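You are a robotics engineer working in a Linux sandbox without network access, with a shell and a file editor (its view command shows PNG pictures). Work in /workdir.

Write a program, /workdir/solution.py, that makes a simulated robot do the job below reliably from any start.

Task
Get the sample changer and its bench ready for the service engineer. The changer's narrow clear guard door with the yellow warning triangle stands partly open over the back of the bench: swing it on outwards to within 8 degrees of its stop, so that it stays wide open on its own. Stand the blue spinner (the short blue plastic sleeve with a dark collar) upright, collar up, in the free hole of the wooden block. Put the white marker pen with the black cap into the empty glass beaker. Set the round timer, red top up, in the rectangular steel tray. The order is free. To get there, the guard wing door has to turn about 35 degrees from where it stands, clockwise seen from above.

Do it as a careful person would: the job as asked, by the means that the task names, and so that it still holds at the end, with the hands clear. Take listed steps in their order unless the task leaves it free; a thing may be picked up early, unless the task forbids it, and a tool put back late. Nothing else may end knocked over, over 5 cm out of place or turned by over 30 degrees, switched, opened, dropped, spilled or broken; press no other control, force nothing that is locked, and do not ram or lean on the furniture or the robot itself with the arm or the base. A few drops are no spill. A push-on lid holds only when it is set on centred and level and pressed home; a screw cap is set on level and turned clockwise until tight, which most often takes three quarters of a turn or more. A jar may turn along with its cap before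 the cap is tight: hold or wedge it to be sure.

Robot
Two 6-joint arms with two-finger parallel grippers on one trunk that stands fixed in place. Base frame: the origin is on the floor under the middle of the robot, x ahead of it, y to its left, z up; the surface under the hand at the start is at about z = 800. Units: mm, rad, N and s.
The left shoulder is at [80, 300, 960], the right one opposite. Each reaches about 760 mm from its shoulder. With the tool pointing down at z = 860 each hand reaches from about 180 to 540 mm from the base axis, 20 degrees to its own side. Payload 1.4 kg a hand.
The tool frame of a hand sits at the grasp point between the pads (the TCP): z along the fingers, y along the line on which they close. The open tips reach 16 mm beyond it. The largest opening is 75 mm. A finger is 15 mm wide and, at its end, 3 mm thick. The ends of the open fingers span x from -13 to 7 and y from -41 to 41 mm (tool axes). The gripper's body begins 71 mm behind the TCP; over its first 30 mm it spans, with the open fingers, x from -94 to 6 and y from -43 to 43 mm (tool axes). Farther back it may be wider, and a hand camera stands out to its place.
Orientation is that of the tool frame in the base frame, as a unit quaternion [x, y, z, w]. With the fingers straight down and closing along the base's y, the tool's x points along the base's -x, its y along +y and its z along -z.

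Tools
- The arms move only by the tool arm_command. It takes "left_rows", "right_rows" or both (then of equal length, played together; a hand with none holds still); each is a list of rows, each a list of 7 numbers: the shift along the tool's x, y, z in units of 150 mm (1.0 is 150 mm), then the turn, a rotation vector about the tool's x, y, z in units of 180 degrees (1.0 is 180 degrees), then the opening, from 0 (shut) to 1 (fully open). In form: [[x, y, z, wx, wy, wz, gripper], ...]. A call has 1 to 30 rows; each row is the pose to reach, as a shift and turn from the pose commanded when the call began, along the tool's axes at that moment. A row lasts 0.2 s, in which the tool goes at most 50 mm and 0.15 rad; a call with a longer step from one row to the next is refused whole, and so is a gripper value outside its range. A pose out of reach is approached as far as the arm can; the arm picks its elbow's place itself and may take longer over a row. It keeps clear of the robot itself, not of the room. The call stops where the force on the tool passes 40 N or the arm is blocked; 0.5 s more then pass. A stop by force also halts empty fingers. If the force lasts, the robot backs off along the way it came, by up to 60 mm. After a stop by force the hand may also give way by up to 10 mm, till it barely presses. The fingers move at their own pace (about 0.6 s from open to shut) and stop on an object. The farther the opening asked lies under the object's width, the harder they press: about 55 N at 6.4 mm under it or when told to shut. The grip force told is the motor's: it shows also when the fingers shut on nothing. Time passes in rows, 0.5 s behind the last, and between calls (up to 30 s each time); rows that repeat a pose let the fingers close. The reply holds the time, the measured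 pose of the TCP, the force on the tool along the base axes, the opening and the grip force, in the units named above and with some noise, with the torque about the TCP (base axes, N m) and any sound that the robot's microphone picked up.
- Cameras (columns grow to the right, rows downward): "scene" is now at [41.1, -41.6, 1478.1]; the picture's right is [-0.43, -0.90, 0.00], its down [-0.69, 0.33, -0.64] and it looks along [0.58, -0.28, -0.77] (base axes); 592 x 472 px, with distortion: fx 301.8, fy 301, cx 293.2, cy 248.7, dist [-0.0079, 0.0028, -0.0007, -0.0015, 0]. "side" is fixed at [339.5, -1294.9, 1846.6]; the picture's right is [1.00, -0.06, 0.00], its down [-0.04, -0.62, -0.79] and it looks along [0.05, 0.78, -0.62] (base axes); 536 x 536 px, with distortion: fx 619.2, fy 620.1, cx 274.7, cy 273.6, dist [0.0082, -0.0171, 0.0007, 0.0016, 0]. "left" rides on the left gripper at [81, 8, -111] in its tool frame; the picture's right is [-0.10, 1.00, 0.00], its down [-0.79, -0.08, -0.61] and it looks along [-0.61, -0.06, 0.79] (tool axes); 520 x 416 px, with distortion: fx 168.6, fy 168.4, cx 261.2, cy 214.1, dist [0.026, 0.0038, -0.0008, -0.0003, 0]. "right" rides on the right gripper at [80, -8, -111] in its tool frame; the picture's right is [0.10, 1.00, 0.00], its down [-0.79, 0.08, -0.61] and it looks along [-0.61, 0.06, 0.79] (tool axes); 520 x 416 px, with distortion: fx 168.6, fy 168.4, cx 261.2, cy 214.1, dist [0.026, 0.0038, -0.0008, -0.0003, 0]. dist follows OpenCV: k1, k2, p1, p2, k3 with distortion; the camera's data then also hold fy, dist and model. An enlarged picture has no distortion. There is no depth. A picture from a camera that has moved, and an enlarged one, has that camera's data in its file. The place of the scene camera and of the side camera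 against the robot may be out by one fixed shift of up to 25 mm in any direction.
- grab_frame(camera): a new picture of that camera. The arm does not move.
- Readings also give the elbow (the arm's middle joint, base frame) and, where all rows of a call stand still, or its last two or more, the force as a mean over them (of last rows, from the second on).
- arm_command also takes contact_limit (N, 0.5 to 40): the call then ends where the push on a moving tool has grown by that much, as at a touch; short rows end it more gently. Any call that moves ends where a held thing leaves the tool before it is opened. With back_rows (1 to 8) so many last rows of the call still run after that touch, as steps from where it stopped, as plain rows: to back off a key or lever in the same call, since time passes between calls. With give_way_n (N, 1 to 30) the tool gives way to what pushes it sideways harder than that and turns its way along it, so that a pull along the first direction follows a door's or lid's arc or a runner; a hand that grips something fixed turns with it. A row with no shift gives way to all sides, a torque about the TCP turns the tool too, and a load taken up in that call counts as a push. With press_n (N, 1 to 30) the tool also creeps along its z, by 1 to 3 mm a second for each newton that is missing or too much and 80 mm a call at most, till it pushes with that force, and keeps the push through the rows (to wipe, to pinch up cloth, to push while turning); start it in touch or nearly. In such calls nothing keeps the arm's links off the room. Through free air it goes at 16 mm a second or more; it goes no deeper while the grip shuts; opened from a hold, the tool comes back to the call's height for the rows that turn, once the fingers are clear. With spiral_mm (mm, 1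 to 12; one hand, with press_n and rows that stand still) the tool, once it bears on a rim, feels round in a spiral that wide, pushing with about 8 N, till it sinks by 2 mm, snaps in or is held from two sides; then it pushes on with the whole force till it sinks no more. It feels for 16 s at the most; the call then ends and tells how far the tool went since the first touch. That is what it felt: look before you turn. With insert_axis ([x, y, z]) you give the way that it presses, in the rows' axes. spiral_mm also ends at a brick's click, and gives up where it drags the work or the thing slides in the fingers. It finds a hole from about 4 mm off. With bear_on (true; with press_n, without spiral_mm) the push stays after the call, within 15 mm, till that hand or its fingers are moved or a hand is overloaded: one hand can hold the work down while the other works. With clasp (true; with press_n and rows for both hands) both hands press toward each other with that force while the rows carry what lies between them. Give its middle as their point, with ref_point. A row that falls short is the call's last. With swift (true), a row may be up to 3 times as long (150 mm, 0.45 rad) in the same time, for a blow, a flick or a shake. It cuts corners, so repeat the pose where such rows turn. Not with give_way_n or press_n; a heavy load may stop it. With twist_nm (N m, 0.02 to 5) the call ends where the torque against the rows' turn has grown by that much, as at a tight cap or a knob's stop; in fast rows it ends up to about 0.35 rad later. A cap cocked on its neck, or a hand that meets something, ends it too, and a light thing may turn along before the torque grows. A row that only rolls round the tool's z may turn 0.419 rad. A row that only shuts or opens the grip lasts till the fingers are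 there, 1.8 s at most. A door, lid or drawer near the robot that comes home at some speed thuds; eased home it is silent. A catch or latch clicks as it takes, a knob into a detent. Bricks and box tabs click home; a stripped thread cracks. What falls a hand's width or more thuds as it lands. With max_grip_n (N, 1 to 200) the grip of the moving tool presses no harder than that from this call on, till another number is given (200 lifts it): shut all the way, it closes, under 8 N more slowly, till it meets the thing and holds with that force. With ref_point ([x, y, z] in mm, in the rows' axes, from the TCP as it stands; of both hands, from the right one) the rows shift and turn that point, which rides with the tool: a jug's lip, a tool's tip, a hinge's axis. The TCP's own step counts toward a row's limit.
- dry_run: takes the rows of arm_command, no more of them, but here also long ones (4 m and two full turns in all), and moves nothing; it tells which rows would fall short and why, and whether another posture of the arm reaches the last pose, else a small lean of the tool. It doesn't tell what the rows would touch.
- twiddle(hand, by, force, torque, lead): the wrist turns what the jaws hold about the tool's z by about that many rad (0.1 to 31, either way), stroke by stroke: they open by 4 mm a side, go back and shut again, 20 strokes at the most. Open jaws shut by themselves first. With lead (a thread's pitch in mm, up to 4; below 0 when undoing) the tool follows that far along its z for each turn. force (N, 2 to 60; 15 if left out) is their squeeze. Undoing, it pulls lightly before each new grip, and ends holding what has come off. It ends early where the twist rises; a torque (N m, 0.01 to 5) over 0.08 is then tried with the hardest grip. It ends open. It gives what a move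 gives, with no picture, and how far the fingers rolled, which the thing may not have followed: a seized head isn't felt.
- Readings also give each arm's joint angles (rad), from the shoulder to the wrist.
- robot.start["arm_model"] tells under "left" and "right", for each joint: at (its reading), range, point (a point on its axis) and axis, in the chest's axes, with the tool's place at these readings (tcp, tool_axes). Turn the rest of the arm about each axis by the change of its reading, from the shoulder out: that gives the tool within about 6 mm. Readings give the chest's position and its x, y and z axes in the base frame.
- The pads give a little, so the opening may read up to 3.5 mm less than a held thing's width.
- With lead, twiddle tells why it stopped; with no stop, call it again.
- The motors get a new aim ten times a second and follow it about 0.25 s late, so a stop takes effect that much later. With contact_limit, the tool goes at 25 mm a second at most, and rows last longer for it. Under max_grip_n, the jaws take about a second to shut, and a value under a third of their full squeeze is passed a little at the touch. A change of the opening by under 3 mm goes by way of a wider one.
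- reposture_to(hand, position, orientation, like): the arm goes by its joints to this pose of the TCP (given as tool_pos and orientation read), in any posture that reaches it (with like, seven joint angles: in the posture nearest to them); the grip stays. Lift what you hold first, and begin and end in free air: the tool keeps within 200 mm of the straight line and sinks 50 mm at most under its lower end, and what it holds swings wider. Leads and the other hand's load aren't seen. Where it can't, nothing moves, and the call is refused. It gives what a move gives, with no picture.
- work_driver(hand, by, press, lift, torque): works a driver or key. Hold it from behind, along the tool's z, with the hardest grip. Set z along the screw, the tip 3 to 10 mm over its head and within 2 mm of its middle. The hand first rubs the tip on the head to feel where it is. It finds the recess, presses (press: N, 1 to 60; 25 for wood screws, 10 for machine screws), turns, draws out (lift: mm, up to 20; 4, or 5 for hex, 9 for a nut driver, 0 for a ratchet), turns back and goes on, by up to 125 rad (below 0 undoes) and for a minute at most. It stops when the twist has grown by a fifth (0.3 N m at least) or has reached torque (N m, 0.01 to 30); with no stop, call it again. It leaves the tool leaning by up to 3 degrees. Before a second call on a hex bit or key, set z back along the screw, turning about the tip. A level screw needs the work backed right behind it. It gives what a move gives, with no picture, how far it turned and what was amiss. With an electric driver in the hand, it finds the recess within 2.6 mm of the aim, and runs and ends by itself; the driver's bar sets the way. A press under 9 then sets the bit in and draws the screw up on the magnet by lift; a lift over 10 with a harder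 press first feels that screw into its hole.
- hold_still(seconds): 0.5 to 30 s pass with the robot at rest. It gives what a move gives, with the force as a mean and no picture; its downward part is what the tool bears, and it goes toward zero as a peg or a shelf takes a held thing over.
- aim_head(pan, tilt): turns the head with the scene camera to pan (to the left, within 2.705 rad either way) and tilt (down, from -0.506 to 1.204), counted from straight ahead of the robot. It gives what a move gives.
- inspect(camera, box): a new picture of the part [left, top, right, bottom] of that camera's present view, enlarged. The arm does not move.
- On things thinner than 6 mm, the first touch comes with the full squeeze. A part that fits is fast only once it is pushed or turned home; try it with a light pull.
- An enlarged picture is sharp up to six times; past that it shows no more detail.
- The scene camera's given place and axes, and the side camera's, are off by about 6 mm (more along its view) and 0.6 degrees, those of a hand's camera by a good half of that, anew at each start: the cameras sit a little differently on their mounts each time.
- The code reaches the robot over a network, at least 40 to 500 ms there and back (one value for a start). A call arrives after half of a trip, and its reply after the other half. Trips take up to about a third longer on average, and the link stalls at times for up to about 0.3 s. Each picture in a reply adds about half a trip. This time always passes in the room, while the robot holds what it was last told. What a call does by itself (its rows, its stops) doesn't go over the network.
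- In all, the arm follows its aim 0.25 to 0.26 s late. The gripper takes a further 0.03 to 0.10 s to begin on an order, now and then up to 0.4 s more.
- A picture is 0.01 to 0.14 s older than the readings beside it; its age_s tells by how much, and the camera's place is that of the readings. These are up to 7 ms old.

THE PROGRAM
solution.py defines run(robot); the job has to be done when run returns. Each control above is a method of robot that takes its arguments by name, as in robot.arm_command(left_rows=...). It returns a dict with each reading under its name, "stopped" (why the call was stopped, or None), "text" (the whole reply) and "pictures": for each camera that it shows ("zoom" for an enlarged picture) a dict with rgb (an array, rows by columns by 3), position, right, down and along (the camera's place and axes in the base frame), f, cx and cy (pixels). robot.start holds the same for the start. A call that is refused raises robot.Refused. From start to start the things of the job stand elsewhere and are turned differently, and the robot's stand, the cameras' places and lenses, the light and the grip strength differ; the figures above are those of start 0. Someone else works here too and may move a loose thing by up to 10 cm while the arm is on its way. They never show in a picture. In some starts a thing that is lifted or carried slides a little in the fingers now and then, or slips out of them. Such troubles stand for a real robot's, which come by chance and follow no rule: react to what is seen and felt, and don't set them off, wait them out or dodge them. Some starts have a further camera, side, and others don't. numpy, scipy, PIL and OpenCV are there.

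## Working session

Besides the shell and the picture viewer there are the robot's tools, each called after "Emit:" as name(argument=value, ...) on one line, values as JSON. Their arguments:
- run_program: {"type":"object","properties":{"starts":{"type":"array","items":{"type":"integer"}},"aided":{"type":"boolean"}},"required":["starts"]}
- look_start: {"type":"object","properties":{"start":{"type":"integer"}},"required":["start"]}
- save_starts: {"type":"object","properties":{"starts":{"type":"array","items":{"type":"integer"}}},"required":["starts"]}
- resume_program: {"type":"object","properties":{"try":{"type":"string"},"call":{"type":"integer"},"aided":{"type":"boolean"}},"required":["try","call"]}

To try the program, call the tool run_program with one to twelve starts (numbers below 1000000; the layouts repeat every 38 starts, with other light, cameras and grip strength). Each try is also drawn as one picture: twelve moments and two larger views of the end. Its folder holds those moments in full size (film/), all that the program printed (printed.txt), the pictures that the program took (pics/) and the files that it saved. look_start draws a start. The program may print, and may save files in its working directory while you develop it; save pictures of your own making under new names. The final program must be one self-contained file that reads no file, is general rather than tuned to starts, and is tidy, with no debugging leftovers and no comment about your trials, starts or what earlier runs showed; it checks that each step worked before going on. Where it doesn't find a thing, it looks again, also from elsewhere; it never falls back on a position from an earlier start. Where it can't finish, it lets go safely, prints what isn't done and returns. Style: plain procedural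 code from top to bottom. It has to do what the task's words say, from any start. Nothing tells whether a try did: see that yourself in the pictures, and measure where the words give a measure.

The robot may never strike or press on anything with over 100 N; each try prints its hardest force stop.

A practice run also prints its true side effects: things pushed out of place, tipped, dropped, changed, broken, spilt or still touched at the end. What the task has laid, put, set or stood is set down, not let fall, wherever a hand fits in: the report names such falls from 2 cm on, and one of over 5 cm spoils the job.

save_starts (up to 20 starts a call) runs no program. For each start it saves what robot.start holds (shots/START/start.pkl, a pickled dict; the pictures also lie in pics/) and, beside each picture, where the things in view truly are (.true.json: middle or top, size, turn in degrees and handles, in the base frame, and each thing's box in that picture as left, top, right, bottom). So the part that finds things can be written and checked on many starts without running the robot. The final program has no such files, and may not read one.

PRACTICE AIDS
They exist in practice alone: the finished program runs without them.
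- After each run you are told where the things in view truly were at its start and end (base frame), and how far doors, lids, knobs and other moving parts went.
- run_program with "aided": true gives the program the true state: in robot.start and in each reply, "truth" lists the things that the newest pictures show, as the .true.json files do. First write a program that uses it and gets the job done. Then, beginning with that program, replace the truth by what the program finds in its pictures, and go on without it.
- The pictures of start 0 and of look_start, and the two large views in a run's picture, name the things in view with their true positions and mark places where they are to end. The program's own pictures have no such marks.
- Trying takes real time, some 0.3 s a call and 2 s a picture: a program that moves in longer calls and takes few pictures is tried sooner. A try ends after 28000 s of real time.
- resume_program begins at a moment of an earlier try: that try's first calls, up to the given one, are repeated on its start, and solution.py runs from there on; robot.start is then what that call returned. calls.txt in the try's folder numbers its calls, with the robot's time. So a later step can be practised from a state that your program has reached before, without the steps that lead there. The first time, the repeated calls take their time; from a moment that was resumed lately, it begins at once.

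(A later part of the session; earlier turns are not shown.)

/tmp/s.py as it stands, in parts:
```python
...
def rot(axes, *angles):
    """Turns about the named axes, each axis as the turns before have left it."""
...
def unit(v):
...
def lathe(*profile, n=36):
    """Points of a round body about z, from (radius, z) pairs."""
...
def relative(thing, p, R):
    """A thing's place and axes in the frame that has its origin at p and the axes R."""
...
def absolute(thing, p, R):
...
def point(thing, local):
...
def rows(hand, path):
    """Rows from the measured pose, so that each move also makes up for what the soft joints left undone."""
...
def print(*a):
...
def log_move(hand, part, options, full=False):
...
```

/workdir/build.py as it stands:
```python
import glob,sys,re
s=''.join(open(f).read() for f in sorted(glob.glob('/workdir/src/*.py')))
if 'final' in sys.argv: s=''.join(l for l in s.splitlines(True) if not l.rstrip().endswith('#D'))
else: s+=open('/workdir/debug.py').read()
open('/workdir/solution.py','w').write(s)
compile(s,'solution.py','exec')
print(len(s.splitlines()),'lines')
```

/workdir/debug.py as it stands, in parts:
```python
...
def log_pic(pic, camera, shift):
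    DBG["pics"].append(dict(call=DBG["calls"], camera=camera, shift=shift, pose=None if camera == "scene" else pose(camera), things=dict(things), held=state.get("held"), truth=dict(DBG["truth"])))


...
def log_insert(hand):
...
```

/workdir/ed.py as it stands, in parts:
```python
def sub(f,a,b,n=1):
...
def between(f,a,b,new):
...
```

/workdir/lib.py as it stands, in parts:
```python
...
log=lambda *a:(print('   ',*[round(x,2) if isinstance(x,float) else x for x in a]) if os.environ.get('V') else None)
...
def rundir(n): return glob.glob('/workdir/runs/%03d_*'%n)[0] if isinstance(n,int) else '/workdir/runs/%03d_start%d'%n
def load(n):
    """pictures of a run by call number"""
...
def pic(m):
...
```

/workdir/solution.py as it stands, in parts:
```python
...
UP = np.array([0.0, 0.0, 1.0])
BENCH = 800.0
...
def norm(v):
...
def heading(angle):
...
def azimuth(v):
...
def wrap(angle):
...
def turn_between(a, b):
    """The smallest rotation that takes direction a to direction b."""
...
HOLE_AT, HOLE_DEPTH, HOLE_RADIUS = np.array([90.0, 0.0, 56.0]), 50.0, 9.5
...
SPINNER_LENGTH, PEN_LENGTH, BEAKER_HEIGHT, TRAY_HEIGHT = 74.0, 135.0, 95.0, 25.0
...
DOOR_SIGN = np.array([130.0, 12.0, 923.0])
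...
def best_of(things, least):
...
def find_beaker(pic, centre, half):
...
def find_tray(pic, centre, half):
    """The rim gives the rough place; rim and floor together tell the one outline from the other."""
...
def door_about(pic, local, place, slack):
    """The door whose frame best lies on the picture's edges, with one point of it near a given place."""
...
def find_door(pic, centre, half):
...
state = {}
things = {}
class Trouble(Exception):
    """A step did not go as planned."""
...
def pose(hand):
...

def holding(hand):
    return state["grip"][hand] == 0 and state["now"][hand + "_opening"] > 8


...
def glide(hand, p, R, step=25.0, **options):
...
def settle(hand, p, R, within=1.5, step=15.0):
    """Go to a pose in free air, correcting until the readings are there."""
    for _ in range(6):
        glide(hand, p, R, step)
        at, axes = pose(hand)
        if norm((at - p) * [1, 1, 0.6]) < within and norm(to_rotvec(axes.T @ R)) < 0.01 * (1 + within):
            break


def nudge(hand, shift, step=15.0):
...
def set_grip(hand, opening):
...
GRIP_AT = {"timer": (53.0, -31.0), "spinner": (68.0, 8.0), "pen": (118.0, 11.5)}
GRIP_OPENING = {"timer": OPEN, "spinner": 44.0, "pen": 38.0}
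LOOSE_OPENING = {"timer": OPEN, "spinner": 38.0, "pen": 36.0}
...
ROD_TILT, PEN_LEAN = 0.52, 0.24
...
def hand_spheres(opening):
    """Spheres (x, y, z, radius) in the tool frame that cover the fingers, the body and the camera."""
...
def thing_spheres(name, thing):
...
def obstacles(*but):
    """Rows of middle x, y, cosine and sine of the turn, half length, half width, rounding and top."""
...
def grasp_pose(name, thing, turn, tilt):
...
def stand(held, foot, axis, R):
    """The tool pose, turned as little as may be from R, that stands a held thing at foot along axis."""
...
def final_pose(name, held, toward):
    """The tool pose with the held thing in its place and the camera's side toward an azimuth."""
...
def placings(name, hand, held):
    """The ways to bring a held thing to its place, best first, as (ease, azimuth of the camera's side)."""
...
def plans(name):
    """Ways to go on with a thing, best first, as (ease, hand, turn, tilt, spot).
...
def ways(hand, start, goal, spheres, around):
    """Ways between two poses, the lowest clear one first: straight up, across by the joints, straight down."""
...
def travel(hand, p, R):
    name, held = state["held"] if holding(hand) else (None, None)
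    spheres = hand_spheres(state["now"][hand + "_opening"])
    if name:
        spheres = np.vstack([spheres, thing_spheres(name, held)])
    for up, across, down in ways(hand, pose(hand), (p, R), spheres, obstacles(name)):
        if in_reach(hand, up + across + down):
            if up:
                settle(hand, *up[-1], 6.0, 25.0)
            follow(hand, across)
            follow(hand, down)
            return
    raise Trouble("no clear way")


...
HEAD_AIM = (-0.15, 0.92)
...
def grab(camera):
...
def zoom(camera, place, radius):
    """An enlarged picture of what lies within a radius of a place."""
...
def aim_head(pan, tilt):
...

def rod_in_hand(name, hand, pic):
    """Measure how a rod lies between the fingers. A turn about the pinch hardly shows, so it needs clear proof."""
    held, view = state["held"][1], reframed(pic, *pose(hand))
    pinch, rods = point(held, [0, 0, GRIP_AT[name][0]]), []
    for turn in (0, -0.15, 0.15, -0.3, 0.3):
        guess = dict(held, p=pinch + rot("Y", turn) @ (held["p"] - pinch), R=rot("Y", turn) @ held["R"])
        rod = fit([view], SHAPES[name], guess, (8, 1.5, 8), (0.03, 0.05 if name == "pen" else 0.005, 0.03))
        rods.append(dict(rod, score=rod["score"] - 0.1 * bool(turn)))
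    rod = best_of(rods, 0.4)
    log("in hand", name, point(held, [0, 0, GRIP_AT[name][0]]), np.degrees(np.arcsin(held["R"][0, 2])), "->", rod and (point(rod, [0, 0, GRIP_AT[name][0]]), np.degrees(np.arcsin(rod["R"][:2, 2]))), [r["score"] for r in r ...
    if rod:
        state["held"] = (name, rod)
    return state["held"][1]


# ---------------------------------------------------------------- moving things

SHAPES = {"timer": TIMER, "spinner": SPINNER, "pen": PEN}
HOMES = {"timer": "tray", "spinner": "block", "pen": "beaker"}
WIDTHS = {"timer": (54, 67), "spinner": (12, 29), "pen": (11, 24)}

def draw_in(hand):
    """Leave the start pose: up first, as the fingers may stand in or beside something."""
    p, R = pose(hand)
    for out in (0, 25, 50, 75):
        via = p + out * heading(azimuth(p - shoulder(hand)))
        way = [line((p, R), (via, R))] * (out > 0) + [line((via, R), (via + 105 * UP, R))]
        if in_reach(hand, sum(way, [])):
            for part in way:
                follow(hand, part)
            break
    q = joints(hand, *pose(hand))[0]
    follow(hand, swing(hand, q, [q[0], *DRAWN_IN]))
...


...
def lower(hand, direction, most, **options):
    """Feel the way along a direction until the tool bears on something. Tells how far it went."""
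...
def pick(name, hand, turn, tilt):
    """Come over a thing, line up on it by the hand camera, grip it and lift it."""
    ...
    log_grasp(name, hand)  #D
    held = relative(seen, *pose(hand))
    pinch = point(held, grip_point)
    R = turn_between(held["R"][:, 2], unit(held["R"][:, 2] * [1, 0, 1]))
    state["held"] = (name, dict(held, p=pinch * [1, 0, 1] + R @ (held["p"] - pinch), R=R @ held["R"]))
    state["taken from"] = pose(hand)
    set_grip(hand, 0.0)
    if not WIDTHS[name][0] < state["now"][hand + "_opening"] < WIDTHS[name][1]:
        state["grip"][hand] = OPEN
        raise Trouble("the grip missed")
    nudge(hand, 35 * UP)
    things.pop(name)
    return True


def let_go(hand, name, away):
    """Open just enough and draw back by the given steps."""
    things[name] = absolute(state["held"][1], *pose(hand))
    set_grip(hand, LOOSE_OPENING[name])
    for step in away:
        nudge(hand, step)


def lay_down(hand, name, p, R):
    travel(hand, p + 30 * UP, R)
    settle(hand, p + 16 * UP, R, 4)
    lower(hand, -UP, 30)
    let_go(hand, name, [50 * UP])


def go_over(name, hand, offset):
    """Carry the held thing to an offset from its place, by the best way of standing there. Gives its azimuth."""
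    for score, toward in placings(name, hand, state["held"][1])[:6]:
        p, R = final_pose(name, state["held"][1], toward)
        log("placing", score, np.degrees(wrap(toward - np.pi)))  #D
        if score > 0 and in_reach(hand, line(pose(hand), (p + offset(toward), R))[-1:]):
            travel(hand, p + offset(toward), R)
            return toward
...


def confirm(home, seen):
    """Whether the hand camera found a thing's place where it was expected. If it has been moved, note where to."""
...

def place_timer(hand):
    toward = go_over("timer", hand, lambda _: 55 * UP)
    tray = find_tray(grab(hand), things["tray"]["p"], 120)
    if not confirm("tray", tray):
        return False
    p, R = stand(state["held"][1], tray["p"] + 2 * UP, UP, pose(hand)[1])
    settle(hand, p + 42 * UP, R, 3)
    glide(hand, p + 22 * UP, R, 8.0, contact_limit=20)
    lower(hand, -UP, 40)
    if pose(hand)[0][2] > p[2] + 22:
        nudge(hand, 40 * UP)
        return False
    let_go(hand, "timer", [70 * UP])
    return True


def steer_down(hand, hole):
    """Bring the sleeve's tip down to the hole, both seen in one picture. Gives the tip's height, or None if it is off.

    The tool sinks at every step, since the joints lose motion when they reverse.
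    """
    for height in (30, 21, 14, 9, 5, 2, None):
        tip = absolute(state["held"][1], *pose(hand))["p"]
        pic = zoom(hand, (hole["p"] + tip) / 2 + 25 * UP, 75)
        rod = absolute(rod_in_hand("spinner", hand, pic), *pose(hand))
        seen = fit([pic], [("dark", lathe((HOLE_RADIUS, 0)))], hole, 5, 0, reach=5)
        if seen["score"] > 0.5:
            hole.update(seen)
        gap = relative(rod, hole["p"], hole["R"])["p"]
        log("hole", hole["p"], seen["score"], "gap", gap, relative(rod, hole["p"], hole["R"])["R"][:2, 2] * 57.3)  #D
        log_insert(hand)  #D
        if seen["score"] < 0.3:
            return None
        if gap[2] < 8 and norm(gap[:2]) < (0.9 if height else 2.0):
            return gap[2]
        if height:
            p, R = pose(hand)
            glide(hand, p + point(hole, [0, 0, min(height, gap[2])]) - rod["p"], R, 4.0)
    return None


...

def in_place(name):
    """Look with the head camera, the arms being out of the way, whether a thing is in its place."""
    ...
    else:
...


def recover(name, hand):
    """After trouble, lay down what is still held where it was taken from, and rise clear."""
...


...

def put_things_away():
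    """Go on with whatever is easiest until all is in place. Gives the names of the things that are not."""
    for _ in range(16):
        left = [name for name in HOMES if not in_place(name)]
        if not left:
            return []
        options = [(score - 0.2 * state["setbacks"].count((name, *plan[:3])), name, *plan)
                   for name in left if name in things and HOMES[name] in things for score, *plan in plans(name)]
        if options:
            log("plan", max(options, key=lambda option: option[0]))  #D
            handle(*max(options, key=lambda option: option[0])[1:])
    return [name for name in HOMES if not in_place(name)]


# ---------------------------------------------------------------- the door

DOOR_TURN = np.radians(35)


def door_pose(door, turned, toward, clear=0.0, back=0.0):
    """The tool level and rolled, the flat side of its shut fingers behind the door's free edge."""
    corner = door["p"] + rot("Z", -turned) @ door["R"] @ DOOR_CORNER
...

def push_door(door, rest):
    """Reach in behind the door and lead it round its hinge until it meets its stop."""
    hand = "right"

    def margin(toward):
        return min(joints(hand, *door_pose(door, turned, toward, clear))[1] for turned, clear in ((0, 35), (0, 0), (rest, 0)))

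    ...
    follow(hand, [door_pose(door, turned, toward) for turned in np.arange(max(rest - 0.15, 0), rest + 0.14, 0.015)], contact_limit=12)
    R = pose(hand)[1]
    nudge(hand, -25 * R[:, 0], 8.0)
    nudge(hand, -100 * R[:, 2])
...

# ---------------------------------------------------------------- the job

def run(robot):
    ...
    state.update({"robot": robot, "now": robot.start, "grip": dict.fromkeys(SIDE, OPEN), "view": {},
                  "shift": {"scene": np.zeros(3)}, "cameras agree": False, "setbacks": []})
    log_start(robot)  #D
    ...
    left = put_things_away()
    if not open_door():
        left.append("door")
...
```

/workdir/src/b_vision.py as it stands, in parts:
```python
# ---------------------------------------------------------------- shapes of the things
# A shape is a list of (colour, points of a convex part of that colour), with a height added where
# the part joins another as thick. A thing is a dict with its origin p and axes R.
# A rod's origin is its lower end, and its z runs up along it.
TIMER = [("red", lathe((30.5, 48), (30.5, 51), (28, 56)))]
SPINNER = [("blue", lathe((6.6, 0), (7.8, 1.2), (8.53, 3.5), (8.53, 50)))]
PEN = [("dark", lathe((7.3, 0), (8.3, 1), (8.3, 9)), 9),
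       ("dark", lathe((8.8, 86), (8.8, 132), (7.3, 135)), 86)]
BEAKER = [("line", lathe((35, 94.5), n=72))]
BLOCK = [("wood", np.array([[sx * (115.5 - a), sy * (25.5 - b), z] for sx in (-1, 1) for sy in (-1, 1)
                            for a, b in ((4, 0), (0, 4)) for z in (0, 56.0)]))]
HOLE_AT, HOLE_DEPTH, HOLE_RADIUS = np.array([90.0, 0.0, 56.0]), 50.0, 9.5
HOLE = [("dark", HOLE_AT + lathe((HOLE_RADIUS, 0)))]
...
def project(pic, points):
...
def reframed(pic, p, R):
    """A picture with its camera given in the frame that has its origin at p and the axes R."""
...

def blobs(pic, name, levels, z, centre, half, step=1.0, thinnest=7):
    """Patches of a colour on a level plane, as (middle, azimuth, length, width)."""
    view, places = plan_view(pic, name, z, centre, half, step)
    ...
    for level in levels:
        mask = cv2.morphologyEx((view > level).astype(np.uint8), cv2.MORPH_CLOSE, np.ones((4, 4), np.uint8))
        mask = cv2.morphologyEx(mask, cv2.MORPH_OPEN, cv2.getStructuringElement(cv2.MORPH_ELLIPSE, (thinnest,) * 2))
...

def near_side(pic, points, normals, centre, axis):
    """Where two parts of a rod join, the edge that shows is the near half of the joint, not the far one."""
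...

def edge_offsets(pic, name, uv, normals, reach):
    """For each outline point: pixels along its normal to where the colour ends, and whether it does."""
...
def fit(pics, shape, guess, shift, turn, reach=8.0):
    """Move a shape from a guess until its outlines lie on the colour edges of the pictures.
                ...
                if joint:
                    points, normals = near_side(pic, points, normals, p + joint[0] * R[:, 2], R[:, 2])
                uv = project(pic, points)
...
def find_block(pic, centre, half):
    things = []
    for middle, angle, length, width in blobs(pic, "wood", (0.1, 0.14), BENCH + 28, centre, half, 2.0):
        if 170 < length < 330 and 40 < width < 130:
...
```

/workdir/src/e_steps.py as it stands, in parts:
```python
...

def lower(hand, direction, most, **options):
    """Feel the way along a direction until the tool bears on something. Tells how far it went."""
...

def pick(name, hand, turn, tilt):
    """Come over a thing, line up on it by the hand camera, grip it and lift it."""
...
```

```bash
cd /workdir; cat > e5.py <<'E'
from ed import *
# ---- vision
sub('b','''# A shape is a list of (colour, points of a convex part of that colour), with a height added where
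# the part joins another as thick. A thing is a dict with its origin p and axes R.''','''# A shape is a list of (colour, points of a convex part of that colour), with a height and a radius added
# where the part joins another at least as thick. A thing is a dict with its origin p and axes R.''')
sub('b','(8.53, 3.5), (8.53, 50)))]','(8.53, 3.5), (8.53, 50)), 50, 12.5)]')
sub('b','(8.3, 9)), 9),','(8.3, 9)), 9, 8.3),')
sub('b','(7.3, 135)), 86)]','(7.3, 135)), 86, 8.8)]')
between('b','def near_side(','def edge_offsets(','''def near_side(pic, points, normals, centre, axis, radius):
    """Where two parts of a rod join, the edge that shows is the near half of the joint, not the far one."""
    eye = unit(np.cross(axis, np.cross(pic["position"] - centre, axis)))
    toward, aside = (points - centre) @ eye, (points - centre) @ np.cross(axis, eye)
    hidden = (np.abs((points - centre) @ axis) < 0.01) & (toward < 0)
    along = unit(project(pic, centre + axis) - project(pic, centre))
    return (points + np.outer(hidden * (np.sqrt(np.maximum(radius ** 2 - aside ** 2, 0)) - toward), eye),
            np.where(hidden[:, None], 2 * np.outer(normals @ along, along) - normals, normals))


''')
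sub('b','p + joint[0] * R[:, 2], R[:, 2])','p + joint[0] * R[:, 2], R[:, 2], joint[1])')
sub('b','def blobs(pic, name, levels, z, centre, half, step=1.0, thinnest=7):\n    """Patches of a colour on a level plane, as (middle, azimuth, length, width)."""',
 'def blobs(pic, name, levels, z, centre, half, step=1.0, thinnest=7, gap=4):\n    """Patches of a colour on a level plane, as (middle, azimuth, length, width), with narrow gaps bridged."""')
sub('b','cv2.MORPH_CLOSE, np.ones((4, 4), np.uint8))','cv2.MORPH_CLOSE, np.ones((gap, gap), np.uint8))')
sub('b','BENCH + 28, centre, half, 2.0):','BENCH + 28, centre, half, 2.0, gap=19):')
E
cat ed.py; python3 e5.py; cat t17.py
```

```text
def sub(f,a,b,n=1):
    f='/workdir/src/'+[x for x in __import__('os').listdir('/workdir/src') if x.startswith(f)][0]
    s=open(f).read(); assert s.count(a)>=1,(f,a); open(f,'w').write(s.replace(a,b) if n==0 else s.replace(a,b,n))
def between(f,a,b,new):
    f='/workdir/src/'+[x for x in __import__('os').listdir('/workdir/src') if x.startswith(f)][0]
    s=open(f).read(); i=s.index(a); j=s.index(b,i+1) if b else len(s); open(f,'w').write(s[:i]+new+s[j:])
from lib import *
NAMES = {"timer": "kitchen timer", "tray": "parts tray", "spinner": "spare spinner", "pen": "marker pen", "beaker": "lab beaker"}
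def load_d(d):
    import lib
    lib.rundir=lambda n:d
    return load(0)
which=sys.argv[1:] or list(NAMES)
for d in sorted(glob.glob('runs/010_*')):
    D=list(load_d(d).values());row=D[-1]['things']['row'];T=D[-1]['truth']
    off=(row['p']-(np.array(T['free spinner block hole']['top'])+[0,90,-6]))*[1,1,0]
    tiles=[(pic(m),on_bench(row['p']+[-180,y,0])) for m,y in zip(D[2:5],(190,-130,-450))]
    for k,n in enumerate(NAMES):
        if n not in which: continue
        c=np.array(T[NAMES[n]]['centre'])+off;s='';t0=time.time()
        for p,args in [(p,(cc,[190,220])) for p,cc in tiles]+[(pic(D[5+k]),(c,70+MIDDLE[n]))]:
            t=FINDERS[n](p,*args)
            if t is None: s+=' |   -      '
            else:
                e=norm((middle_of(n,t)-c)[:2]);s+=' | %s%.2f %4.1f'%('X' if e>10 else ' ',t['score'],min(e,99))
        print(d[-2:],n[:4],s,'%.1fs'%(time.time()-t0))
    if 'door' in sys.argv:
        t=find_door(pic(D[10]),row['p']+[220,-50,150],200);print(d[-2:],t['p']-off-T['guard wing door']['pivot'],np.degrees(azimuth(t['R'][:,0])),t['score'])
```

```bash
cd /workdir; cat > t23.py <<'E'
from lib import *
import re
def cases(run):
    D=load(run); L=open(rundir(run)+'/log.txt').read().splitlines(); out=[]
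    for l in L:
        m=re.match(r'\[(\d+) \d+\] confirm block',l)
        if m: out.append([D[int(m[1])]])
        m=re.match(r'\[(\d+) \d+\] hole \[([^\]]*)\]',l)
        if m and int(m[1]) in D: out[-1].append(D[int(m[1])])
    return out
if __name__=='__main__':
  for run in eval(sys.argv[1]):
    for w,*ms in cases(run):
        W=pic(w); block=fit([W],BLOCK+HOLE,w['things']['block'],20,0.07,reach=16)
        hole={"p": point(block, HOLE_AT), "R": block["R"]}; held=w['held'][1]; E=[]
        for m in ms:
            P=pic(m)
            held=fit([reframed(P,*m['pose'])],SPINNER,held,(8,1.5,8),(0.03,0.005,0.03)); rod=absolute(held,*m['pose'])
            s=fit([P],[("dark", lathe((HOLE_RADIUS, 0)))],hole,5,0,reach=5)
            if s['score']>.5: hole=s
            t=m['truth'];ts=t['spare spinner'];th=t['free spinner block hole']
            Rt=rot('Z',np.radians(th['yaw']))
            tg=Rt.T@(np.array(ts['centre'])-th['top']-[0,0,50])
            g=point(relative(rod,hole['p'],hole['R']),[0,0,37])
            d=unit((hole['R'].T@(hole['p']-P['position']))*[1,1,0]);e=tg-g
            E.append([e@d,np.cross(d,e)[2],e[2],held['score']*10,ts['tilt']])
        if E: print(run,w['call'],'mean',np.mean(E,0),'last',np.array(E[-1]),'sd',np.std(E,0)[:3])
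E
python3 t23.py "((17,0),(17,2),(15,7))"; python3 - <<'E'
from lib import *
D=load((17,13))
for k in (22,150,151,152):
    t=find_block(pic(D[k]),[565,-40],200); print(k,t and (t['p'],t['R'][:,0],t['score']))
E
```

```text
(17, 0) 181 mean [-0.4 -0.3  0.6  9.4  1. ] last [ 0.1 -0.5  0.8  9.2  1. ] sd [0.3 0.2 0.3]
(17, 0) 204 mean [-0.6 -0.8  1.   8.9  1. ] last [-0.1 -0.7  0.7  8.8  1. ] sd [0.3 0.2 0.3]
(17, 0) 225 mean [ 1.4  2.2 -3.   8.9  1.1] last [ 1.   1.6 -0.8  9.   1. ] sd [1.8 0.7 1. ]
(17, 0) 284 mean [-1.   0.4  0.7  9.3  1. ] last [-0.7  0.1  0.4  9.3  1. ] sd [0.3 0.2 0.5]
(17, 0) 307 mean [-0.7  0.3  1.3  9.   1. ] last [-0.8  0.8  0.8  9.2  1. ] sd [0.3 0.3 0.3]
(17, 0) 330 mean [10.7 -3.5 -8.3  9.1  0.8] last [ 2.8 -2.1 -1.9  9.3  1. ] sd [6.4 1.5 5.6]
(17, 0) 486 mean [-2.3  0.6  1.3  9.4  2. ] last [-2.1  0.6  1.4  9.2  2. ] sd [0.3 0.1 0.2]
(17, 2) 279 mean [-0.8  0.6  1.1  8.6  2.2] last [-1.   0.6  1.2  8.5  2. ] sd [0.3 0.3 0.4]
(17, 2) 301 mean [-1.3  0.1  1.3  8.7  1.2] last [-1.5 -0.4  0.6  8.7  1. ] sd [0.4 0.3 0.4]
(17, 2) 322 mean [-1.  -0.2  1.3  8.7  2.3] last [-1.4 -0.4  0.7  8.7  2. ] sd [0.3 0.2 0.4]
(15, 7) 187 mean [-1.1 -0.3  0.4  9.8  3.2] last [-0.9  0.1  0.3  9.8  4. ] sd [0.3 0.2 0.2]
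(15, 7) 204 mean [-1.5  0.1  0.6  8.4  4.7] last [-0.8 -0.1 -0.7  8.3  5. ] sd [0.5 0.2 1.2]
(15, 7) 217 mean [ 0.8  0.8 -0.2  8.6  4.5] last [-0.4  1.1  0.   8.7  5. ] sd [0.8 0.3 0.5]
(15, 7) 269 mean [-0.3  0.1  0.4  9.7  3. ] last [-0.5  0.4  0.8  9.8  3. ] sd [0.4 0.2 0.3]
(15, 7) 288 mean [ 0.7 -0.  -0.3  9.2  3.3] last [-0.8 -0.2 -0.4  8.8  4. ] sd [0.9 0.3 0.5]
22 (array([563.5, -36. , 799.8]), array([-0., -1., -0.]), np.float64(0.8))
150 (array([562.4, -51.1, 800.1]), array([-0., -1., -0.]), np.float64(0.7583333333333333))
151 (array([563.4, -51.2, 799.2]), array([-0., -1., -0.]), np.float64(0.7833333333333333))
152 (array([563.2, -51.1, 799.5]), array([-0., -1., -0.]), np.float64(0.7916666666666666))
```

```bash
cd /workdir; cat > e6.py <<'E'
from ed import *
sub('c','''def holding(hand):''','''def attempt(label, step, *args):
    """Run a step and tell whether it went through."""
    try:
        step(*args)
    except (Trouble, state["robot"].Refused) as trouble:
        print(f"{label}: {trouble}")
        return False
    return True


def holding(hand):''')
sub('c','''    return state["grip"][hand] == 0 and state["now"][hand + "_opening"] > 8''','''    return hand in state["held"] and state["now"][hand + "_opening"] > 8''')
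sub('c','''        glide(hand, p, R, step)
        at, axes = pose(hand)
''','''        glide(hand, p, R, step)
        if norm(state["now"][hand + "_ft_force"]) > 24:
            raise Trouble("the hand met something")
        at, axes = pose(hand)
''')
sub('d','''    name, held = state["held"] if holding(hand) else (None, None)
    spheres = hand_spheres(state["now"][hand + "_opening"])
    if name:
        spheres = np.vstack([spheres, thing_spheres(name, held)])
    for up, across, down in ways(hand, pose(hand), (p, R), spheres, obstacles(name)):''','''    spheres = hand_spheres(state["now"][hand + "_opening"])
    if holding(hand):
        spheres = np.vstack([spheres, thing_spheres(state["in hand"], state["held"][hand])])
    for up, across, down in ways(hand, pose(hand), (p, R), spheres, obstacles()):''')
between('e','def rod_in_hand(','# ---------------------------------------------------------------- moving things','''def in_hand(name, hand, pic):
    """Measure how the held thing lies between the fingers. That it slid or turned there needs clear proof."""
    held, view = state["held"][hand], reframed(pic, *pose(hand))
    pinch, found = point(held, [0, 0, GRIP_AT[name][0]]), []
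    for turn, slid in [(0, 0), (-0.15, 0), (0.15, 0), (-0.3, 0), (0.3, 0), (0, 10), (0, 20), (0, 30)]:
        R = rot("Y", turn)
        guess = {"p": pinch + R @ (held["p"] - pinch) - slid * held["R"][:, 2], "R": R @ held["R"]}
        thing = fit([view], SHAPES[name], guess, (8, 1.5, 8), (0.03, 0.005 if name == "spinner" else 0.05, 0.03))
        found.append(dict(thing, score=thing["score"] - 0.1 * bool(turn or slid)))
    state["held"][hand] = best_of(found, 0.45) or held
    log("in hand", name, pinch, np.degrees(np.arcsin(held["R"][0, 2])), "->", point(state["held"][hand], [0, 0, GRIP_AT[name][0]]), np.degrees(np.arcsin(state["held"][hand]["R"][:2, 2])), [r["score"] for r in found])  #D
    return state["held"][hand]


''')
between('e','''    held = relative(seen, *pose(hand))
    pinch''','def go_over(','''    held = relative(seen, *pose(hand))
    set_grip(hand, 0.0)
    if not WIDTHS[name][0] < state["now"][hand + "_opening"] < WIDTHS[name][1]:
        raise Trouble("the grip missed")
    pinch = point(held, grip_point)
    R = turn_between(held["R"][:, 2], unit(held["R"][:, 2] * [1, 0, 1]))
    state["held"][hand] = {"p": pinch * [1, 0, 1] + R @ (held["p"] - pinch), "R": R @ held["R"]}
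    state.update({"in hand": name, "taken from": pose(hand)})
    things.pop(name)
    nudge(hand, 40 * UP)
    in_hand(name, hand, grab(hand))
    return True


def let_go(name, hand, away):
    """Open just enough and draw back by the given steps."""
    things[name] = absolute(state["held"].pop(hand), *pose(hand))
    set_grip(hand, LOOSE_OPENING[name])
    for step in away:
        nudge(hand, step)


def set_down(name, hand):
    for _ in range(4):
        if lower(hand, -UP, 80) < 60:
            break
    let_go(name, hand, [50 * UP])


def lay_down(name, hand, p, R):
    travel(hand, p + 40 * UP, R)
    settle(hand, p + 40 * UP, R, 4)
    set_down(name, hand)


''')
sub('e','placings(name, hand, state["held"][1])[:6]','placings(name, hand, state["held"][hand])[:6]')
sub('e','final_pose(name, state["held"][1], toward)','final_pose(name, state["held"][hand], toward)')
between('e','def place_timer(','def in_place(','''def place_timer(hand):
    go_over("timer", hand, lambda _: 60 * UP)
    pic = grab(hand)
    held, tray = in_hand("timer", hand, pic), find_tray(pic, things["tray"]["p"], 120)
    if not confirm("tray", tray):
        return False
    settle(hand, *stand(held, tray["p"] + 45 * UP, UP, pose(hand)[1]), 3)
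    lower(hand, -UP, 80)
    foot = absolute(in_hand("timer", hand, grab(hand)), *pose(hand))["p"]
    log("foot", foot)  #D
    if foot[2] > BENCH + TRAY_HEIGHT + 3:
        nudge(hand, 30 * UP)
        return False
    let_go("timer", hand, [70 * UP])
    return True


def steer_down(hand, hole, aside):
    """Bring the sleeve's tip down to the hole, both seen in one picture. Gives the tip's height, or None if it is off.

    The tool sinks at every step, since the joints lose motion when they reverse.
    """
    for height in (30, 21, 14, 9, 5, 2, None):
        tip = absolute(state["held"][hand], *pose(hand))["p"]
        pic = zoom(hand, (hole["p"] + tip) / 2 + 25 * UP, 75)
        rod = absolute(in_hand("spinner", hand, pic), *pose(hand))
        seen = fit([pic], [("dark", lathe((HOLE_RADIUS, 0)))], hole, 5, 0, reach=5)
        if seen["score"] > 0.5:
            hole = seen
        gap = relative(rod, hole["p"] + aside, hole["R"])["p"]
        log("hole", hole["p"], seen["score"], "gap", gap, relative(rod, hole["p"], hole["R"])["R"][:2, 2] * 57.3)  #D
        log_insert(hand)  #D
        if seen["score"] < 0.3:
            return None
        if gap[2] < 8 and norm(gap[:2]) < (0.9 if height else 2.0):
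            return gap[2]
        if height:
            p, R = pose(hand)
            glide(hand, p + point(hole, [0, 0, min(height, gap[2])]) + aside - rod["p"], R, 4.0)
    return None


def place_spinner(hand):
    """The camera judges distance least well, so after a miss the aim shifts along its line of sight."""
    toward = go_over("spinner", hand, lambda _: (HOLE_DEPTH + 55) * UP)
    wide = grab(hand)
    guesses = [dict(things["block"], p=things["block"]["p"] + [x, y, 0]) for x, y in ((0, 0), (15, 0), (-15, 0), (0, 15), (0, -15))]
    block = best_of([fit([wide], BLOCK + HOLE, guess, 20, 0.07, reach=16) for guess in guesses], 0.7)
    block = block or find_block(wide, things["block"]["p"], 260)
    if not confirm("block", block):
        return False
    hole = {"p": point(block, HOLE_AT), "R": block["R"]}
    held, axis = in_hand("spinner", hand, wide), hole["R"][:, 2]
    settle(hand, *stand(held, point(hole, [0, 0, 42]), axis, pose(hand)[1]), 1.5)
    height = steer_down(hand, hole, -(0.7, 3.7, -2.3, 6.5)[state["misses"] % 4] * heading(toward))
    depth = -15.0 if height is None else lower(hand, -axis, HOLE_DEPTH + 25) - height
    if 10 < depth < HOLE_DEPTH - 5:
        depth += lower(hand, -axis, HOLE_DEPTH)
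    log("depth", depth)  #D
    if depth < HOLE_DEPTH - 16:
        state["misses"] += height is not None
        nudge(hand, (depth + 40) * axis, 8.0)
        return False
    let_go("spinner", hand, [30 * unit(UP - pose(hand)[1][:, 2]), 30 * UP])
    return True


def place_pen(hand):
    """Line the pen's foot up over the rim, both seen by the hand camera, then stand it on the bottom."""
    toward = go_over("pen", hand, lambda toward: 120 * UP + 70 * heading(toward))
    place = things["beaker"]["p"] + BEAKER_HEIGHT * UP
    pic = zoom(hand, place + 30 * UP, 120)
    held = in_hand("pen", hand, pic)
    beaker = find_beaker(pic, place, 45) or find_beaker(grab(hand), place, 130)
    if not confirm("beaker", beaker):
        return False
    axis = rot("ZY", toward, -PEN_LEAN)[:, 2]
    rim = point(beaker, [0, 0, BEAKER_HEIGHT]) - 9 * heading(toward)
    p, R = stand(held, rim, axis, pose(hand)[1])
    settle(hand, p + 22 * axis, R, 2.5)
    glide(hand, p - 62 * axis, R, 8.0, contact_limit=20)
    lower(hand, -axis, 45)
    depth = (p - pose(hand)[0]) @ axis
    log("depth", depth)  #D
    if depth < BEAKER_HEIGHT - 35:
        glide(hand, p + 25 * axis, R, 10.0)
        return False
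    let_go("pen", hand, [40 * unit(UP - R[:, 2])])
    return True


PLACERS = {"timer": place_timer, "spinner": place_spinner, "pen": place_pen}


def move(name, hand, turn, tilt, spot):
    """Take a thing to its place, or to the spot from where that is easier."""
    if not pick(name, hand, turn, tilt):
        return
    if spot:
        lay_down(name, hand, *grasp_pose(name, spot, turn, tilt))
    elif not any(PLACERS[name](hand) for _ in range(5)):
        raise Trouble("it did not go into its place")


''')
between('e','def recover(','def put_things_away(','''def back_off(name, hand):
    """After trouble, lay down what is still held, if possible where it was taken from, and rise clear."""
    for _ in range(3):
        if holding(hand) and not attempt(name, lay_down, name, hand, *state["taken from"]):
            attempt(name, glide, hand, pose(hand)[0] + 30 * UP, pose(hand)[1])
    if holding(hand):
        attempt(name, set_down, name, hand)
    if state["grip"][hand] == 0:
        state["held"].pop(hand, None)
        attempt(name, set_grip, hand, GRIP_OPENING[name])
    attempt(name, nudge, hand, 45 * UP)


def retire(hand):
    """Park an arm, if need be after rising out of a tight place."""
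    for _ in range(3):
        if attempt(hand + " arm", park, hand):
            return
        attempt(hand + " arm", glide, hand, pose(hand)[0] + 50 * UP, pose(hand)[1])


''')
between('e','def put_things_away(','# ---------------------------------------------------------------- the door','''def put_things_away():
    """Go on with whatever is easiest until all is in place. Gives the names of the things that are not."""
    idle = 0
    for _ in range(20):
        left = [name for name in HOMES if not in_place(name)]
        options = [(score - 0.2 * state["setbacks"].count((name, *plan[:3])), name, *plan)
                   for name in left if name in things and HOMES[name] in things for score, *plan in plans(name)]
        idle = 0 if options else idle + 1
        if not left or idle == 3:
            return left
        if options:
            log("plan", max(options, key=lambda option: option[0]))  #D
            _, name, hand, turn, tilt, spot = max(options, key=lambda option: option[0])
            if not attempt(name, move, name, hand, turn, tilt, spot):
                state["setbacks"].append((name, hand, turn, tilt))
                back_off(name, hand)
            retire(hand)
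    return [name for name in HOMES if not in_place(name)]


''')
between('e','''    R = pose(hand)[1]
    nudge(hand, -25 * R[:, 0], 8.0)''','# ---------------------------------------------------------------- the job','''

def leave_door(hand):
    p, R = pose(hand)
    glide(hand, p - 25 * R[:, 0], R, 8.0)
    nudge(hand, -100 * R[:, 2])


def look_for_door():
    place = things["row"]["p"] + [220, -50, 150]
    for pan, tilt in ((0, 0), (0.15, -0.25), (-0.15, -0.25)):
        if pan:
            aim_head(azimuth(place) + pan, HEAD_AIM[1] + tilt)
        door = find_door(zoom("scene", place, 280), place, 200)
        if door:
            return door
    return None


def open_door(hand):
    first = door = look_for_door()
    log("door", door)  #D
    turned = 0.0
    for _ in range(4 if door else 0):
        attempt("door", push_door, hand, door, DOOR_TURN - turned)
        attempt("door", leave_door, hand)
        retire(hand)
        door = door_about(zoom("scene", point(door, DOOR_SIGN), 240), np.zeros(3), first["p"], 3.0)
        turned = wrap(azimuth(first["R"][:, 0]) - azimuth(door["R"][:, 0]))
        log("door", door, np.degrees(turned))  #D
        if turned > DOOR_TURN - np.radians(4.5):
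            return True
    return False


''')
sub('e','def push_door(door, rest):','def push_door(hand, door, rest):')
sub('e','''    hand = "right"

    def margin''','''    def margin''')
sub('e','''"cameras agree": False, "setbacks": []})''','''"cameras agree": False, "held": {}, "misses": 0, "setbacks": []})''')
sub('e','''        draw_in(hand)
    if not find_row''','''        if not attempt(hand + " arm", draw_in, hand):
            retire(hand)
    if not find_row''')
sub('e','if not open_door():','if not open_door("right"):')
E
python3 e6.py; sed -i 's/held=state.get("held")/held=(state.get("in hand"), state["held"].get(camera))/' debug.py; python3 build.py; grep -n 'state\["held"\]\[1\]\|rod_in_hand\|recover\|deliver' solution.py
```

```text
1400 lines
```

```bash
cd /workdir; cat > e7.py <<'E'
from ed import *
sub('e','foot[2] > BENCH + TRAY_HEIGHT + 3','foot[2] > BENCH + TRAY_HEIGHT - 4')
sub('e','lower(hand, -UP, 80) < 60','lower(hand, -UP, 80) < 50')
between('e','def lower(','def pick(','''def lower(hand, direction, most):
    """Feel the way along a direction until the held thing bears on something. Tells how far it went."""
    start, R = pose(hand)
    state["now"] = state["robot"].arm_command(**rows(hand, [(start, R)] * int(most / 3.2 + 4)), press_n=3,
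                                              insert_axis=[float(v) for v in R.T @ direction])
    log_move(hand, [(start + most * direction, R)], "press", True)  #D
    if not holding(hand):
        raise Trouble("it slipped from the fingers")
    return float((pose(hand)[0] - start) @ direction)


''')
E
python3 e7.py; python3 build.py
```

```text
1402 lines
```

Emit:
run_program(starts=[0,2,13,31], aided=true)

```text
start 0: the program ran to its end; ended at 345 s after 280 calls; force stops 0; side effects: none; picture: runs/018_start0/film.png
truly, at the start (base frame, mm): guard wing door middle [761.0, -158.0, 1194.0], turned to 65.0 degrees (shut 0.0, open 100.0); spare spinner middle [313.0, -99.0, 811.0], turned -90.0 degrees; free spinner block hole top [520.0, -190.0, 806.0], turned -90.0 degrees; marker pen middle [270.0, 20.0, 809.0], turned -90.0 degrees; lab beaker middle [349.0, 115.0, 847.0], turned -71.0 degrees; kitchen timer middle [208.0, -227.0, 817.0], turned -7.0 degrees; parts tray middle [309.0, -534.0, 812.0], turned -70.0 degrees; filled red-capped tube middle [505.0, 276.0, 895.0], turned -90.0 degrees; filled blue-capped tube middle [505.0, 244.0, 895.0], turned -90.0 degrees; depth gauge middle [530.0, -310.0, 865.0], turned -90.0 degrees; filled green-capped tube middle [505.0, 212.0, 895.0], turned -90.0 degrees; tube cap middle [505.0, 276.0, 982.0], turned -90.0 degrees; tube cap middle [505.0, 244.0, 982.0], turned -90.0 degrees; filled yellow-capped tube middle [505.0, 180.0, 895.0], turned -90.0 degrees; tube rack middle [505.0, 180.0, 835.0], turned -90.0 degrees; tube cap middle [505.0, 212.0, 982.0], turned -90.0 degrees
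truly, at the end (base frame, mm): guard wing door middle [709.0, -107.0, 1194.0], turned to 100.0 degrees (shut 0.0, open 100.0); spare spinner middle [524.0, -190.0, 843.0], turned 144.0 degrees; free spinner block hole top [526.0, -189.0, 806.0], turned -89.0 degrees; marker pen middle [354.0, 125.0, 870.0], turned 83.0 degrees; lab beaker middle [350.0, 115.0, 847.0], turned -71.0 degrees; kitchen timer middle [311.0, -538.0, 821.0], turned -28.0 degrees; parts tray middle [309.0, -534.0, 812.0], turned -70.0 degrees; dial middle [311.0, -538.0, 852.0], turned to 0.0 degrees (shut 0.0, open 355.0)
truly, parts that move: guard wing door turns from 0 (shut) to 100 (open) degrees: 65 at the start, 65 to 100 on the way, 100 at the end; dial turns from 0 (shut) to 355 (open) degrees: 0 at the start, 0 to 0 on the way, 0 at the end; top bench drawer slides from 0 (shut) to 380 (open) mm: 0 at the start, 0 to 0 on the way, 0 at the end
pen: it slipped from the fingers
timer: it is not where it was seen
All done.

start 2: the program ran to its end; ended at 458 s after 348 calls; force stops 0; side effects: none; picture: runs/018_start2/film.png
truly, at the start (base frame, mm): guard wing door middle [761.0, -8.0, 1194.0], turned to 65.0 degrees (shut 0.0, open 100.0); spare spinner middle [313.0, 51.0, 811.0], turned -90.0 degrees; free spinner block hole top [520.0, -40.0, 806.0], turned -90.0 degrees; marker pen middle [270.0, 170.0, 809.0], turned -90.0 degrees; lab beaker middle [410.0, 252.0, 847.0], turned -128.0 degrees; kitchen timer middle [265.0, -117.0, 817.0], turned -120.0 degrees; parts tray middle [388.0, -343.0, 812.0], turned -55.0 degrees; empty blue-capped tube middle [505.0, 266.0, 895.0], turned -90.0 degrees; filled yellow-capped tube middle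 [505.0, 330.0, 895.0], turned -90.0 degrees; tube rack middle [505.0, 330.0, 835.0], turned -90.0 degrees; filled green-capped tube middle [505.0, 362.0, 895.0], turned -90.0 degrees; vial cap middle [535.0, -286.0, 861.0], turned -90.0 degrees; vial cap middle [535.0, -332.0, 861.0], turned -90.0 degrees; filled blue-capped tube middle [505.0, 394.0, 895.0], turned -90.0 degrees; sample vial middle [535.0, -286.0, 834.0], turned -90.0 degrees; tube cap middle [505.0, 266.0, 982.0], turned -90.0 degrees
truly, at the end (base frame, mm): guard wing door middle [709.0, 43.0, 1194.0], turned to 100.0 degrees (shut 0.0, open 100.0); spare spinner middle [523.0, -39.0, 843.0], turned 127.0 degrees; free spinner block hole top [524.0, -38.0, 806.0], turned -89.0 degrees; marker pen middle [425.0, 249.0, 870.0], turned 21.0 degrees; lab beaker middle [412.0, 252.0, 847.0], turned -128.0 degrees; kitchen timer middle [392.0, -348.0, 821.0], turned -172.0 degrees; parts tray middle [388.0, -343.0, 812.0], turned -55.0 degrees
truly, parts that move: guard wing door turns from 0 (shut) to 100 (open) degrees: 65 at the start, 65 to 100 on the way, 100 at the end; dial turns from 0 (shut) to 355 (open) degrees: 0 at the start, 0 to 0.4 on the way, 0.4 at the end; top bench drawer slides from 0 (shut) to 380 (open) mm: 0 at the start, 0 to 0 on the way, 0 at the end; mixer switch turns from -12 (shut) to 12 (open) degrees: -12 at the start, -12 to -12 on the way, -12 at the end; rubber mixer cup slides from 0 (shut) to 4 (open) mm: -0 at the start, -0 to -0 on the way, -0 at the end
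pen: it is not where it was seen
spinner: the block is not where it was seen
spinner: the block is not where it was seen
All done.

start 13: the program ran to its end; ended at 407 s after 274 calls; force stops 0; side effects: none; picture: runs/018_start13/film.png
truly, at the start (base frame, mm): guard wing door middle [811.0, -108.0, 1194.0], turned to 65.0 degrees (shut 0.0, open 100.0); spare spinner middle [363.0, -49.0, 811.0], turned -90.0 degrees; free spinner block hole top [570.0, -140.0, 806.0], turned -90.0 degrees; marker pen middle [320.0, 70.0, 809.0], turned -90.0 degrees; lab beaker middle [482.0, 11.0, 847.0], turned 96.0 degrees; kitchen timer middle [398.0, -161.0, 817.0], turned -76.0 degrees; parts tray middle [350.0, -448.0, 812.0], turned -110.0 degrees; dial middle [398.0, -161.0, 848.0], turned to 0.0 degrees (shut 0.0, open 355.0); filled blue-capped tube middle [555.0, 294.0, 895.0], turned -90.0 degrees; filled red-capped tube middle [555.0, 326.0, 895.0], turned -90.0 degrees; filled green-capped tube middle [555.0, 262.0, 895.0], turned -90.0 degrees; filled yellow-capped tube middle [555.0, 230.0, 895.0], turned -90.0 degrees; tube rack middle [555.0, 230.0, 835.0], turned -90.0 degrees; tube cap middle [555.0, 294.0, 982.0], turned -90.0 degrees; empty white-capped tube middle [555.0, 198.0, 895.0], turned -90.0 degrees; tube cap middle [555.0, 262.0, 982.0], turned -90.0 degrees
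truly, at the end (base frame, mm): guard wing door middle [759.0, -57.0, 1194.0], turned to 100.0 degrees (shut 0.0, open 100.0); spare spinner middle [577.0, -138.0, 843.0], turned 117.0 degrees; free spinner block hole top [576.0, -138.0, 806.0], turned -88.0 degrees; marker pen middle [497.0, 10.0, 870.0], turned -16.0 degrees; lab beaker middle [485.0, 10.0, 847.0], turned 96.0 degrees; kitchen timer middle [342.0, -452.0, 821.0], turned -39.0 degrees; parts tray middle [350.0, -448.0, 812.0], turned -110.0 degrees; dial middle [342.0, -452.0, 852.0], turned to 0.0 degrees (shut 0.0, open 355.0)
truly, parts that move: guard wing door turns from 0 (shut) to 100 (open) degrees: 65 at the start, 65 to 100 on the way, 100 at the end; dial turns from 0 (shut) to 355 (open) degrees: 0 at the start, 0 to 0 on the way, 0 at the end; top bench drawer slides from 0 (shut) to 380 (open) mm: 0 at the start, 0 to 0 on the way, 0 at the end; mixer switch turns from -12 (shut) to 12 (open) degrees: -12 at the start, -12 to -12 on the way, -12 at the end; rubber mixer cup slides from 0 (shut) to 4 (open) mm: -0 at the start, -0 to -0 on the way, -0 at the end
spinner: the block is not where it was seen
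All done.

start 31: the program ran to its end; ended at 271 s after 200 calls; force stops 0; side effects: none; picture: runs/018_start31/film.png
truly, at the start (base frame, mm): guard wing door middle [761.0, -8.0, 1194.0], turned to 65.0 degrees (shut 0.0, open 100.0); spare spinner middle [313.0, 51.0, 811.0], turned -90.0 degrees; free spinner block hole top [520.0, -40.0, 806.0], turned -90.0 degrees; marker pen middle [270.0, 170.0, 809.0], turned -90.0 degrees; lab beaker middle [358.0, 143.0, 847.0], turned 8.0 degrees; kitchen timer middle [226.0, -182.0, 817.0], turned -166.0 degrees; parts tray middle [349.0, -407.0, 812.0], turned -102.0 degrees; filled yellow-capped tube middle [505.0, 330.0, 895.0], turned -90.0 degrees; empty blue-capped tube middle [505.0, 266.0, 895.0], turned -90.0 degrees; tube rack middle [505.0, 330.0, 835.0], turned -90.0 degrees; filled green-capped tube middle [505.0, 362.0, 895.0], turned -90.0 degrees; vial cap middle [535.0, -286.0, 861.0], turned -90.0 degrees; vial cap middle [535.0, -332.0, 861.0], turned -90.0 degrees; filled blue-capped tube middle [505.0, 394.0, 895.0], turned -90.0 degrees; sample vial middle [535.0, -286.0, 834.0], turned -90.0 degrees; sample vial middle [535.0, -332.0, 834.0], turned -90.0 degrees
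truly, at the end (base frame, mm): guard wing door middle [709.0, 43.0, 1194.0], turned to 100.0 degrees (shut 0.0, open 100.0); spare spinner middle [521.0, -40.0, 843.0], turned 125.0 degrees; free spinner block hole top [522.0, -39.0, 806.0], turned -90.0 degrees; marker pen middle [373.0, 144.0, 869.0], turned -4.0 degrees; lab beaker middle [359.0, 142.0, 847.0], turned 8.0 degrees; kitchen timer middle [338.0, -409.0, 821.0], turned -165.0 degrees; parts tray middle [349.0, -407.0, 812.0], turned -102.0 degrees; dial middle [338.0, -409.0, 852.0], turned to 0.0 degrees (shut 0.0, open 355.0)
truly, parts that move: guard wing door turns from 0 (shut) to 100 (open) degrees: 65 at the start, 65 to 100 on the way, 100 at the end; dial turns from 0 (shut) to 355 (open) degrees: 0 at the start, 0 to 0 on the way, 0 at the end; top bench drawer slides from 0 (shut) to 380 (open) mm: 0 at the start, 0 to 0 on the way, 0 at the end; mixer switch turns from -12 (shut) to 12 (open) degrees: -12 at the start, -12 to -12 on the way, -12 at the end; rubber mixer cup slides from 0 (shut) to 4 (open) mm: -0 at the start, -0 to -0 on the way, -0 at the end
All done.
```

```bash
cd /workdir; cat > S <<'E'
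#!/bin/bash
# S RUN [START] : key lines
for d in $(ls -d /workdir/runs/$(printf %03d $1)_start${2:-*}); do echo "== $d"; grep -E "^!!|plan|confirm|depth|foot|door .*\} [0-9]" $d/log.txt | sed -E 's/ x \[[^]]*\] z \[[^]]*\] s [0-9.]*//; s/\] +\[[^]]*\] /] /' | cut -c1-110; done
E
chmod +x S; ./S 18
```

```text
== /workdir/runs/018_start0
[27 17] plan (0.59 pen right 3.14 -0.30 {p [442.2 -94.  809. ]})
[61 67] plan (0.94 pen right 0.00 0.52 None)
!! pen: it slipped from the fingers
[91 103] plan (0.73 timer right 2.88 0.00 None)
!! timer: it is not where it was seen
[111 120] plan (0.91 timer right 3.67 0.00 None)
[130 143] confirm tray ([-2. -8.  0.] 0.55)
[134 151] foot [ 306.6 -542.9  810. ]
[148 162] plan (0.62 spinner right 3.14 0.00 {p [259.7 -78.5 808. ]})
[183 206] plan (1.16 spinner right 0.00 0.52 None)
[200 228] confirm block ([4.1 2.8 5.7] 0.89)
[214 242] depth 50.91
[229 255] plan (0.93 pen right 0.00 0.52 None)
[247 283] confirm beaker ([2.4 1.5 8.2] 0.72)
[251 294] depth 92.68
[280 345] door {p [813.9 -44.2   0. ]} 35.00
!! All done.
== /workdir/runs/018_start13
[27 19] plan (1.08 timer right 2.09 -0.30 None)
[47 50] confirm tray ([ -8. -12.   0.] 0.67)
[50 59] foot [ 338.6 -455.3  809.7]
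[63 67] plan (0.64 pen right 3.14 -0.30 {p [394.3 165.  809. ]})
[96 117] plan (1.15 pen left 0.00 0.52 None)
[114 150] confirm beaker ([7.6 2.4 1.9] 0.60)
[118 162] depth 91.48
[132 177] plan (0.65 spinner right 3.14 -0.30 {p [ 403.3 -144.5  808. ]})
[163 222] plan (1.16 spinner right 0.00 0.52 None)
[183 255] confirm block None
!! spinner: the block is not where it was seen
[203 289] plan (0.96 spinner right 0.00 0.52 None)
[223 323] confirm block ([  9.1 -13.3   3.9] 0.89)
[244 351] depth 50.85
[274 406] door {p [861.7  10.2   0. ]} 34.00
!! All done.
== /workdir/runs/018_start2
[27 17] plan (1.08 timer right 4.71 -0.30 None)
[46 43] confirm tray ([  4. -16.   0.] 0.68)
[49 51] foot [ 390.9 -352.6  809. ]
[63 61] plan (0.65 pen left 0.00 -0.30 {p [270.2 357.1 809. ]})
!! pen: it is not where it was seen
[83 85] plan (0.58 spinner left 3.14 0.00 {p [403.2  62.3 808. ]})
[117 126] plan (0.81 spinner left 0.00 0.52 None)
[138 159] confirm block None
!! spinner: the block is not where it was seen
[161 194] plan (0.99 pen left 0.00 0.52 None)
[181 221] confirm beaker ([ 13.5 -10.9  -3.9] 0.52)
[185 232] depth 88.12
[197 241] plan (0.47 spinner left 0.00 0.52 None)
[218 274] confirm block None
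!! spinner: the block is not where it was seen
[241 309] plan (0.67 spinner left 3.14 -0.30 {p [402.1   0.  808. ]})
[279 356] plan (1.16 spinner right 0.00 0.52 None)
[303 389] confirm block ([ 7.7 -1.  18.2] 0.88)
[316 404] depth 51.29
[348 458] door {p [811.3 112.5   0. ]} 35.00
!! All done.
== /workdir/runs/018_start31
[27 18] plan (0.92 timer right 2.88 0.00 None)
[44 44] confirm tray ([-12.   2.   0.] 0.60)
[48 53] foot [ 336.3 -408.5  808.3]
[62 63] plan (0.19 spinner right 3.14 -0.30 {p [362.2 -45.7 808. ]})
[99 113] plan (0.70 spinner right 0.00 0.52 None)
[121 147] confirm block ([-2.1  7.6  3.2] 0.90)
[134 162] depth 50.61
[149 177] plan (0.82 pen left 0.00 0.52 None)
[167 206] confirm beaker ([5.4 5.4 6.2] 0.70)
[173 219] depth 96.36
[200 271] door {p [818.1 102.5   0. ]} 35.00
!! All done.
```

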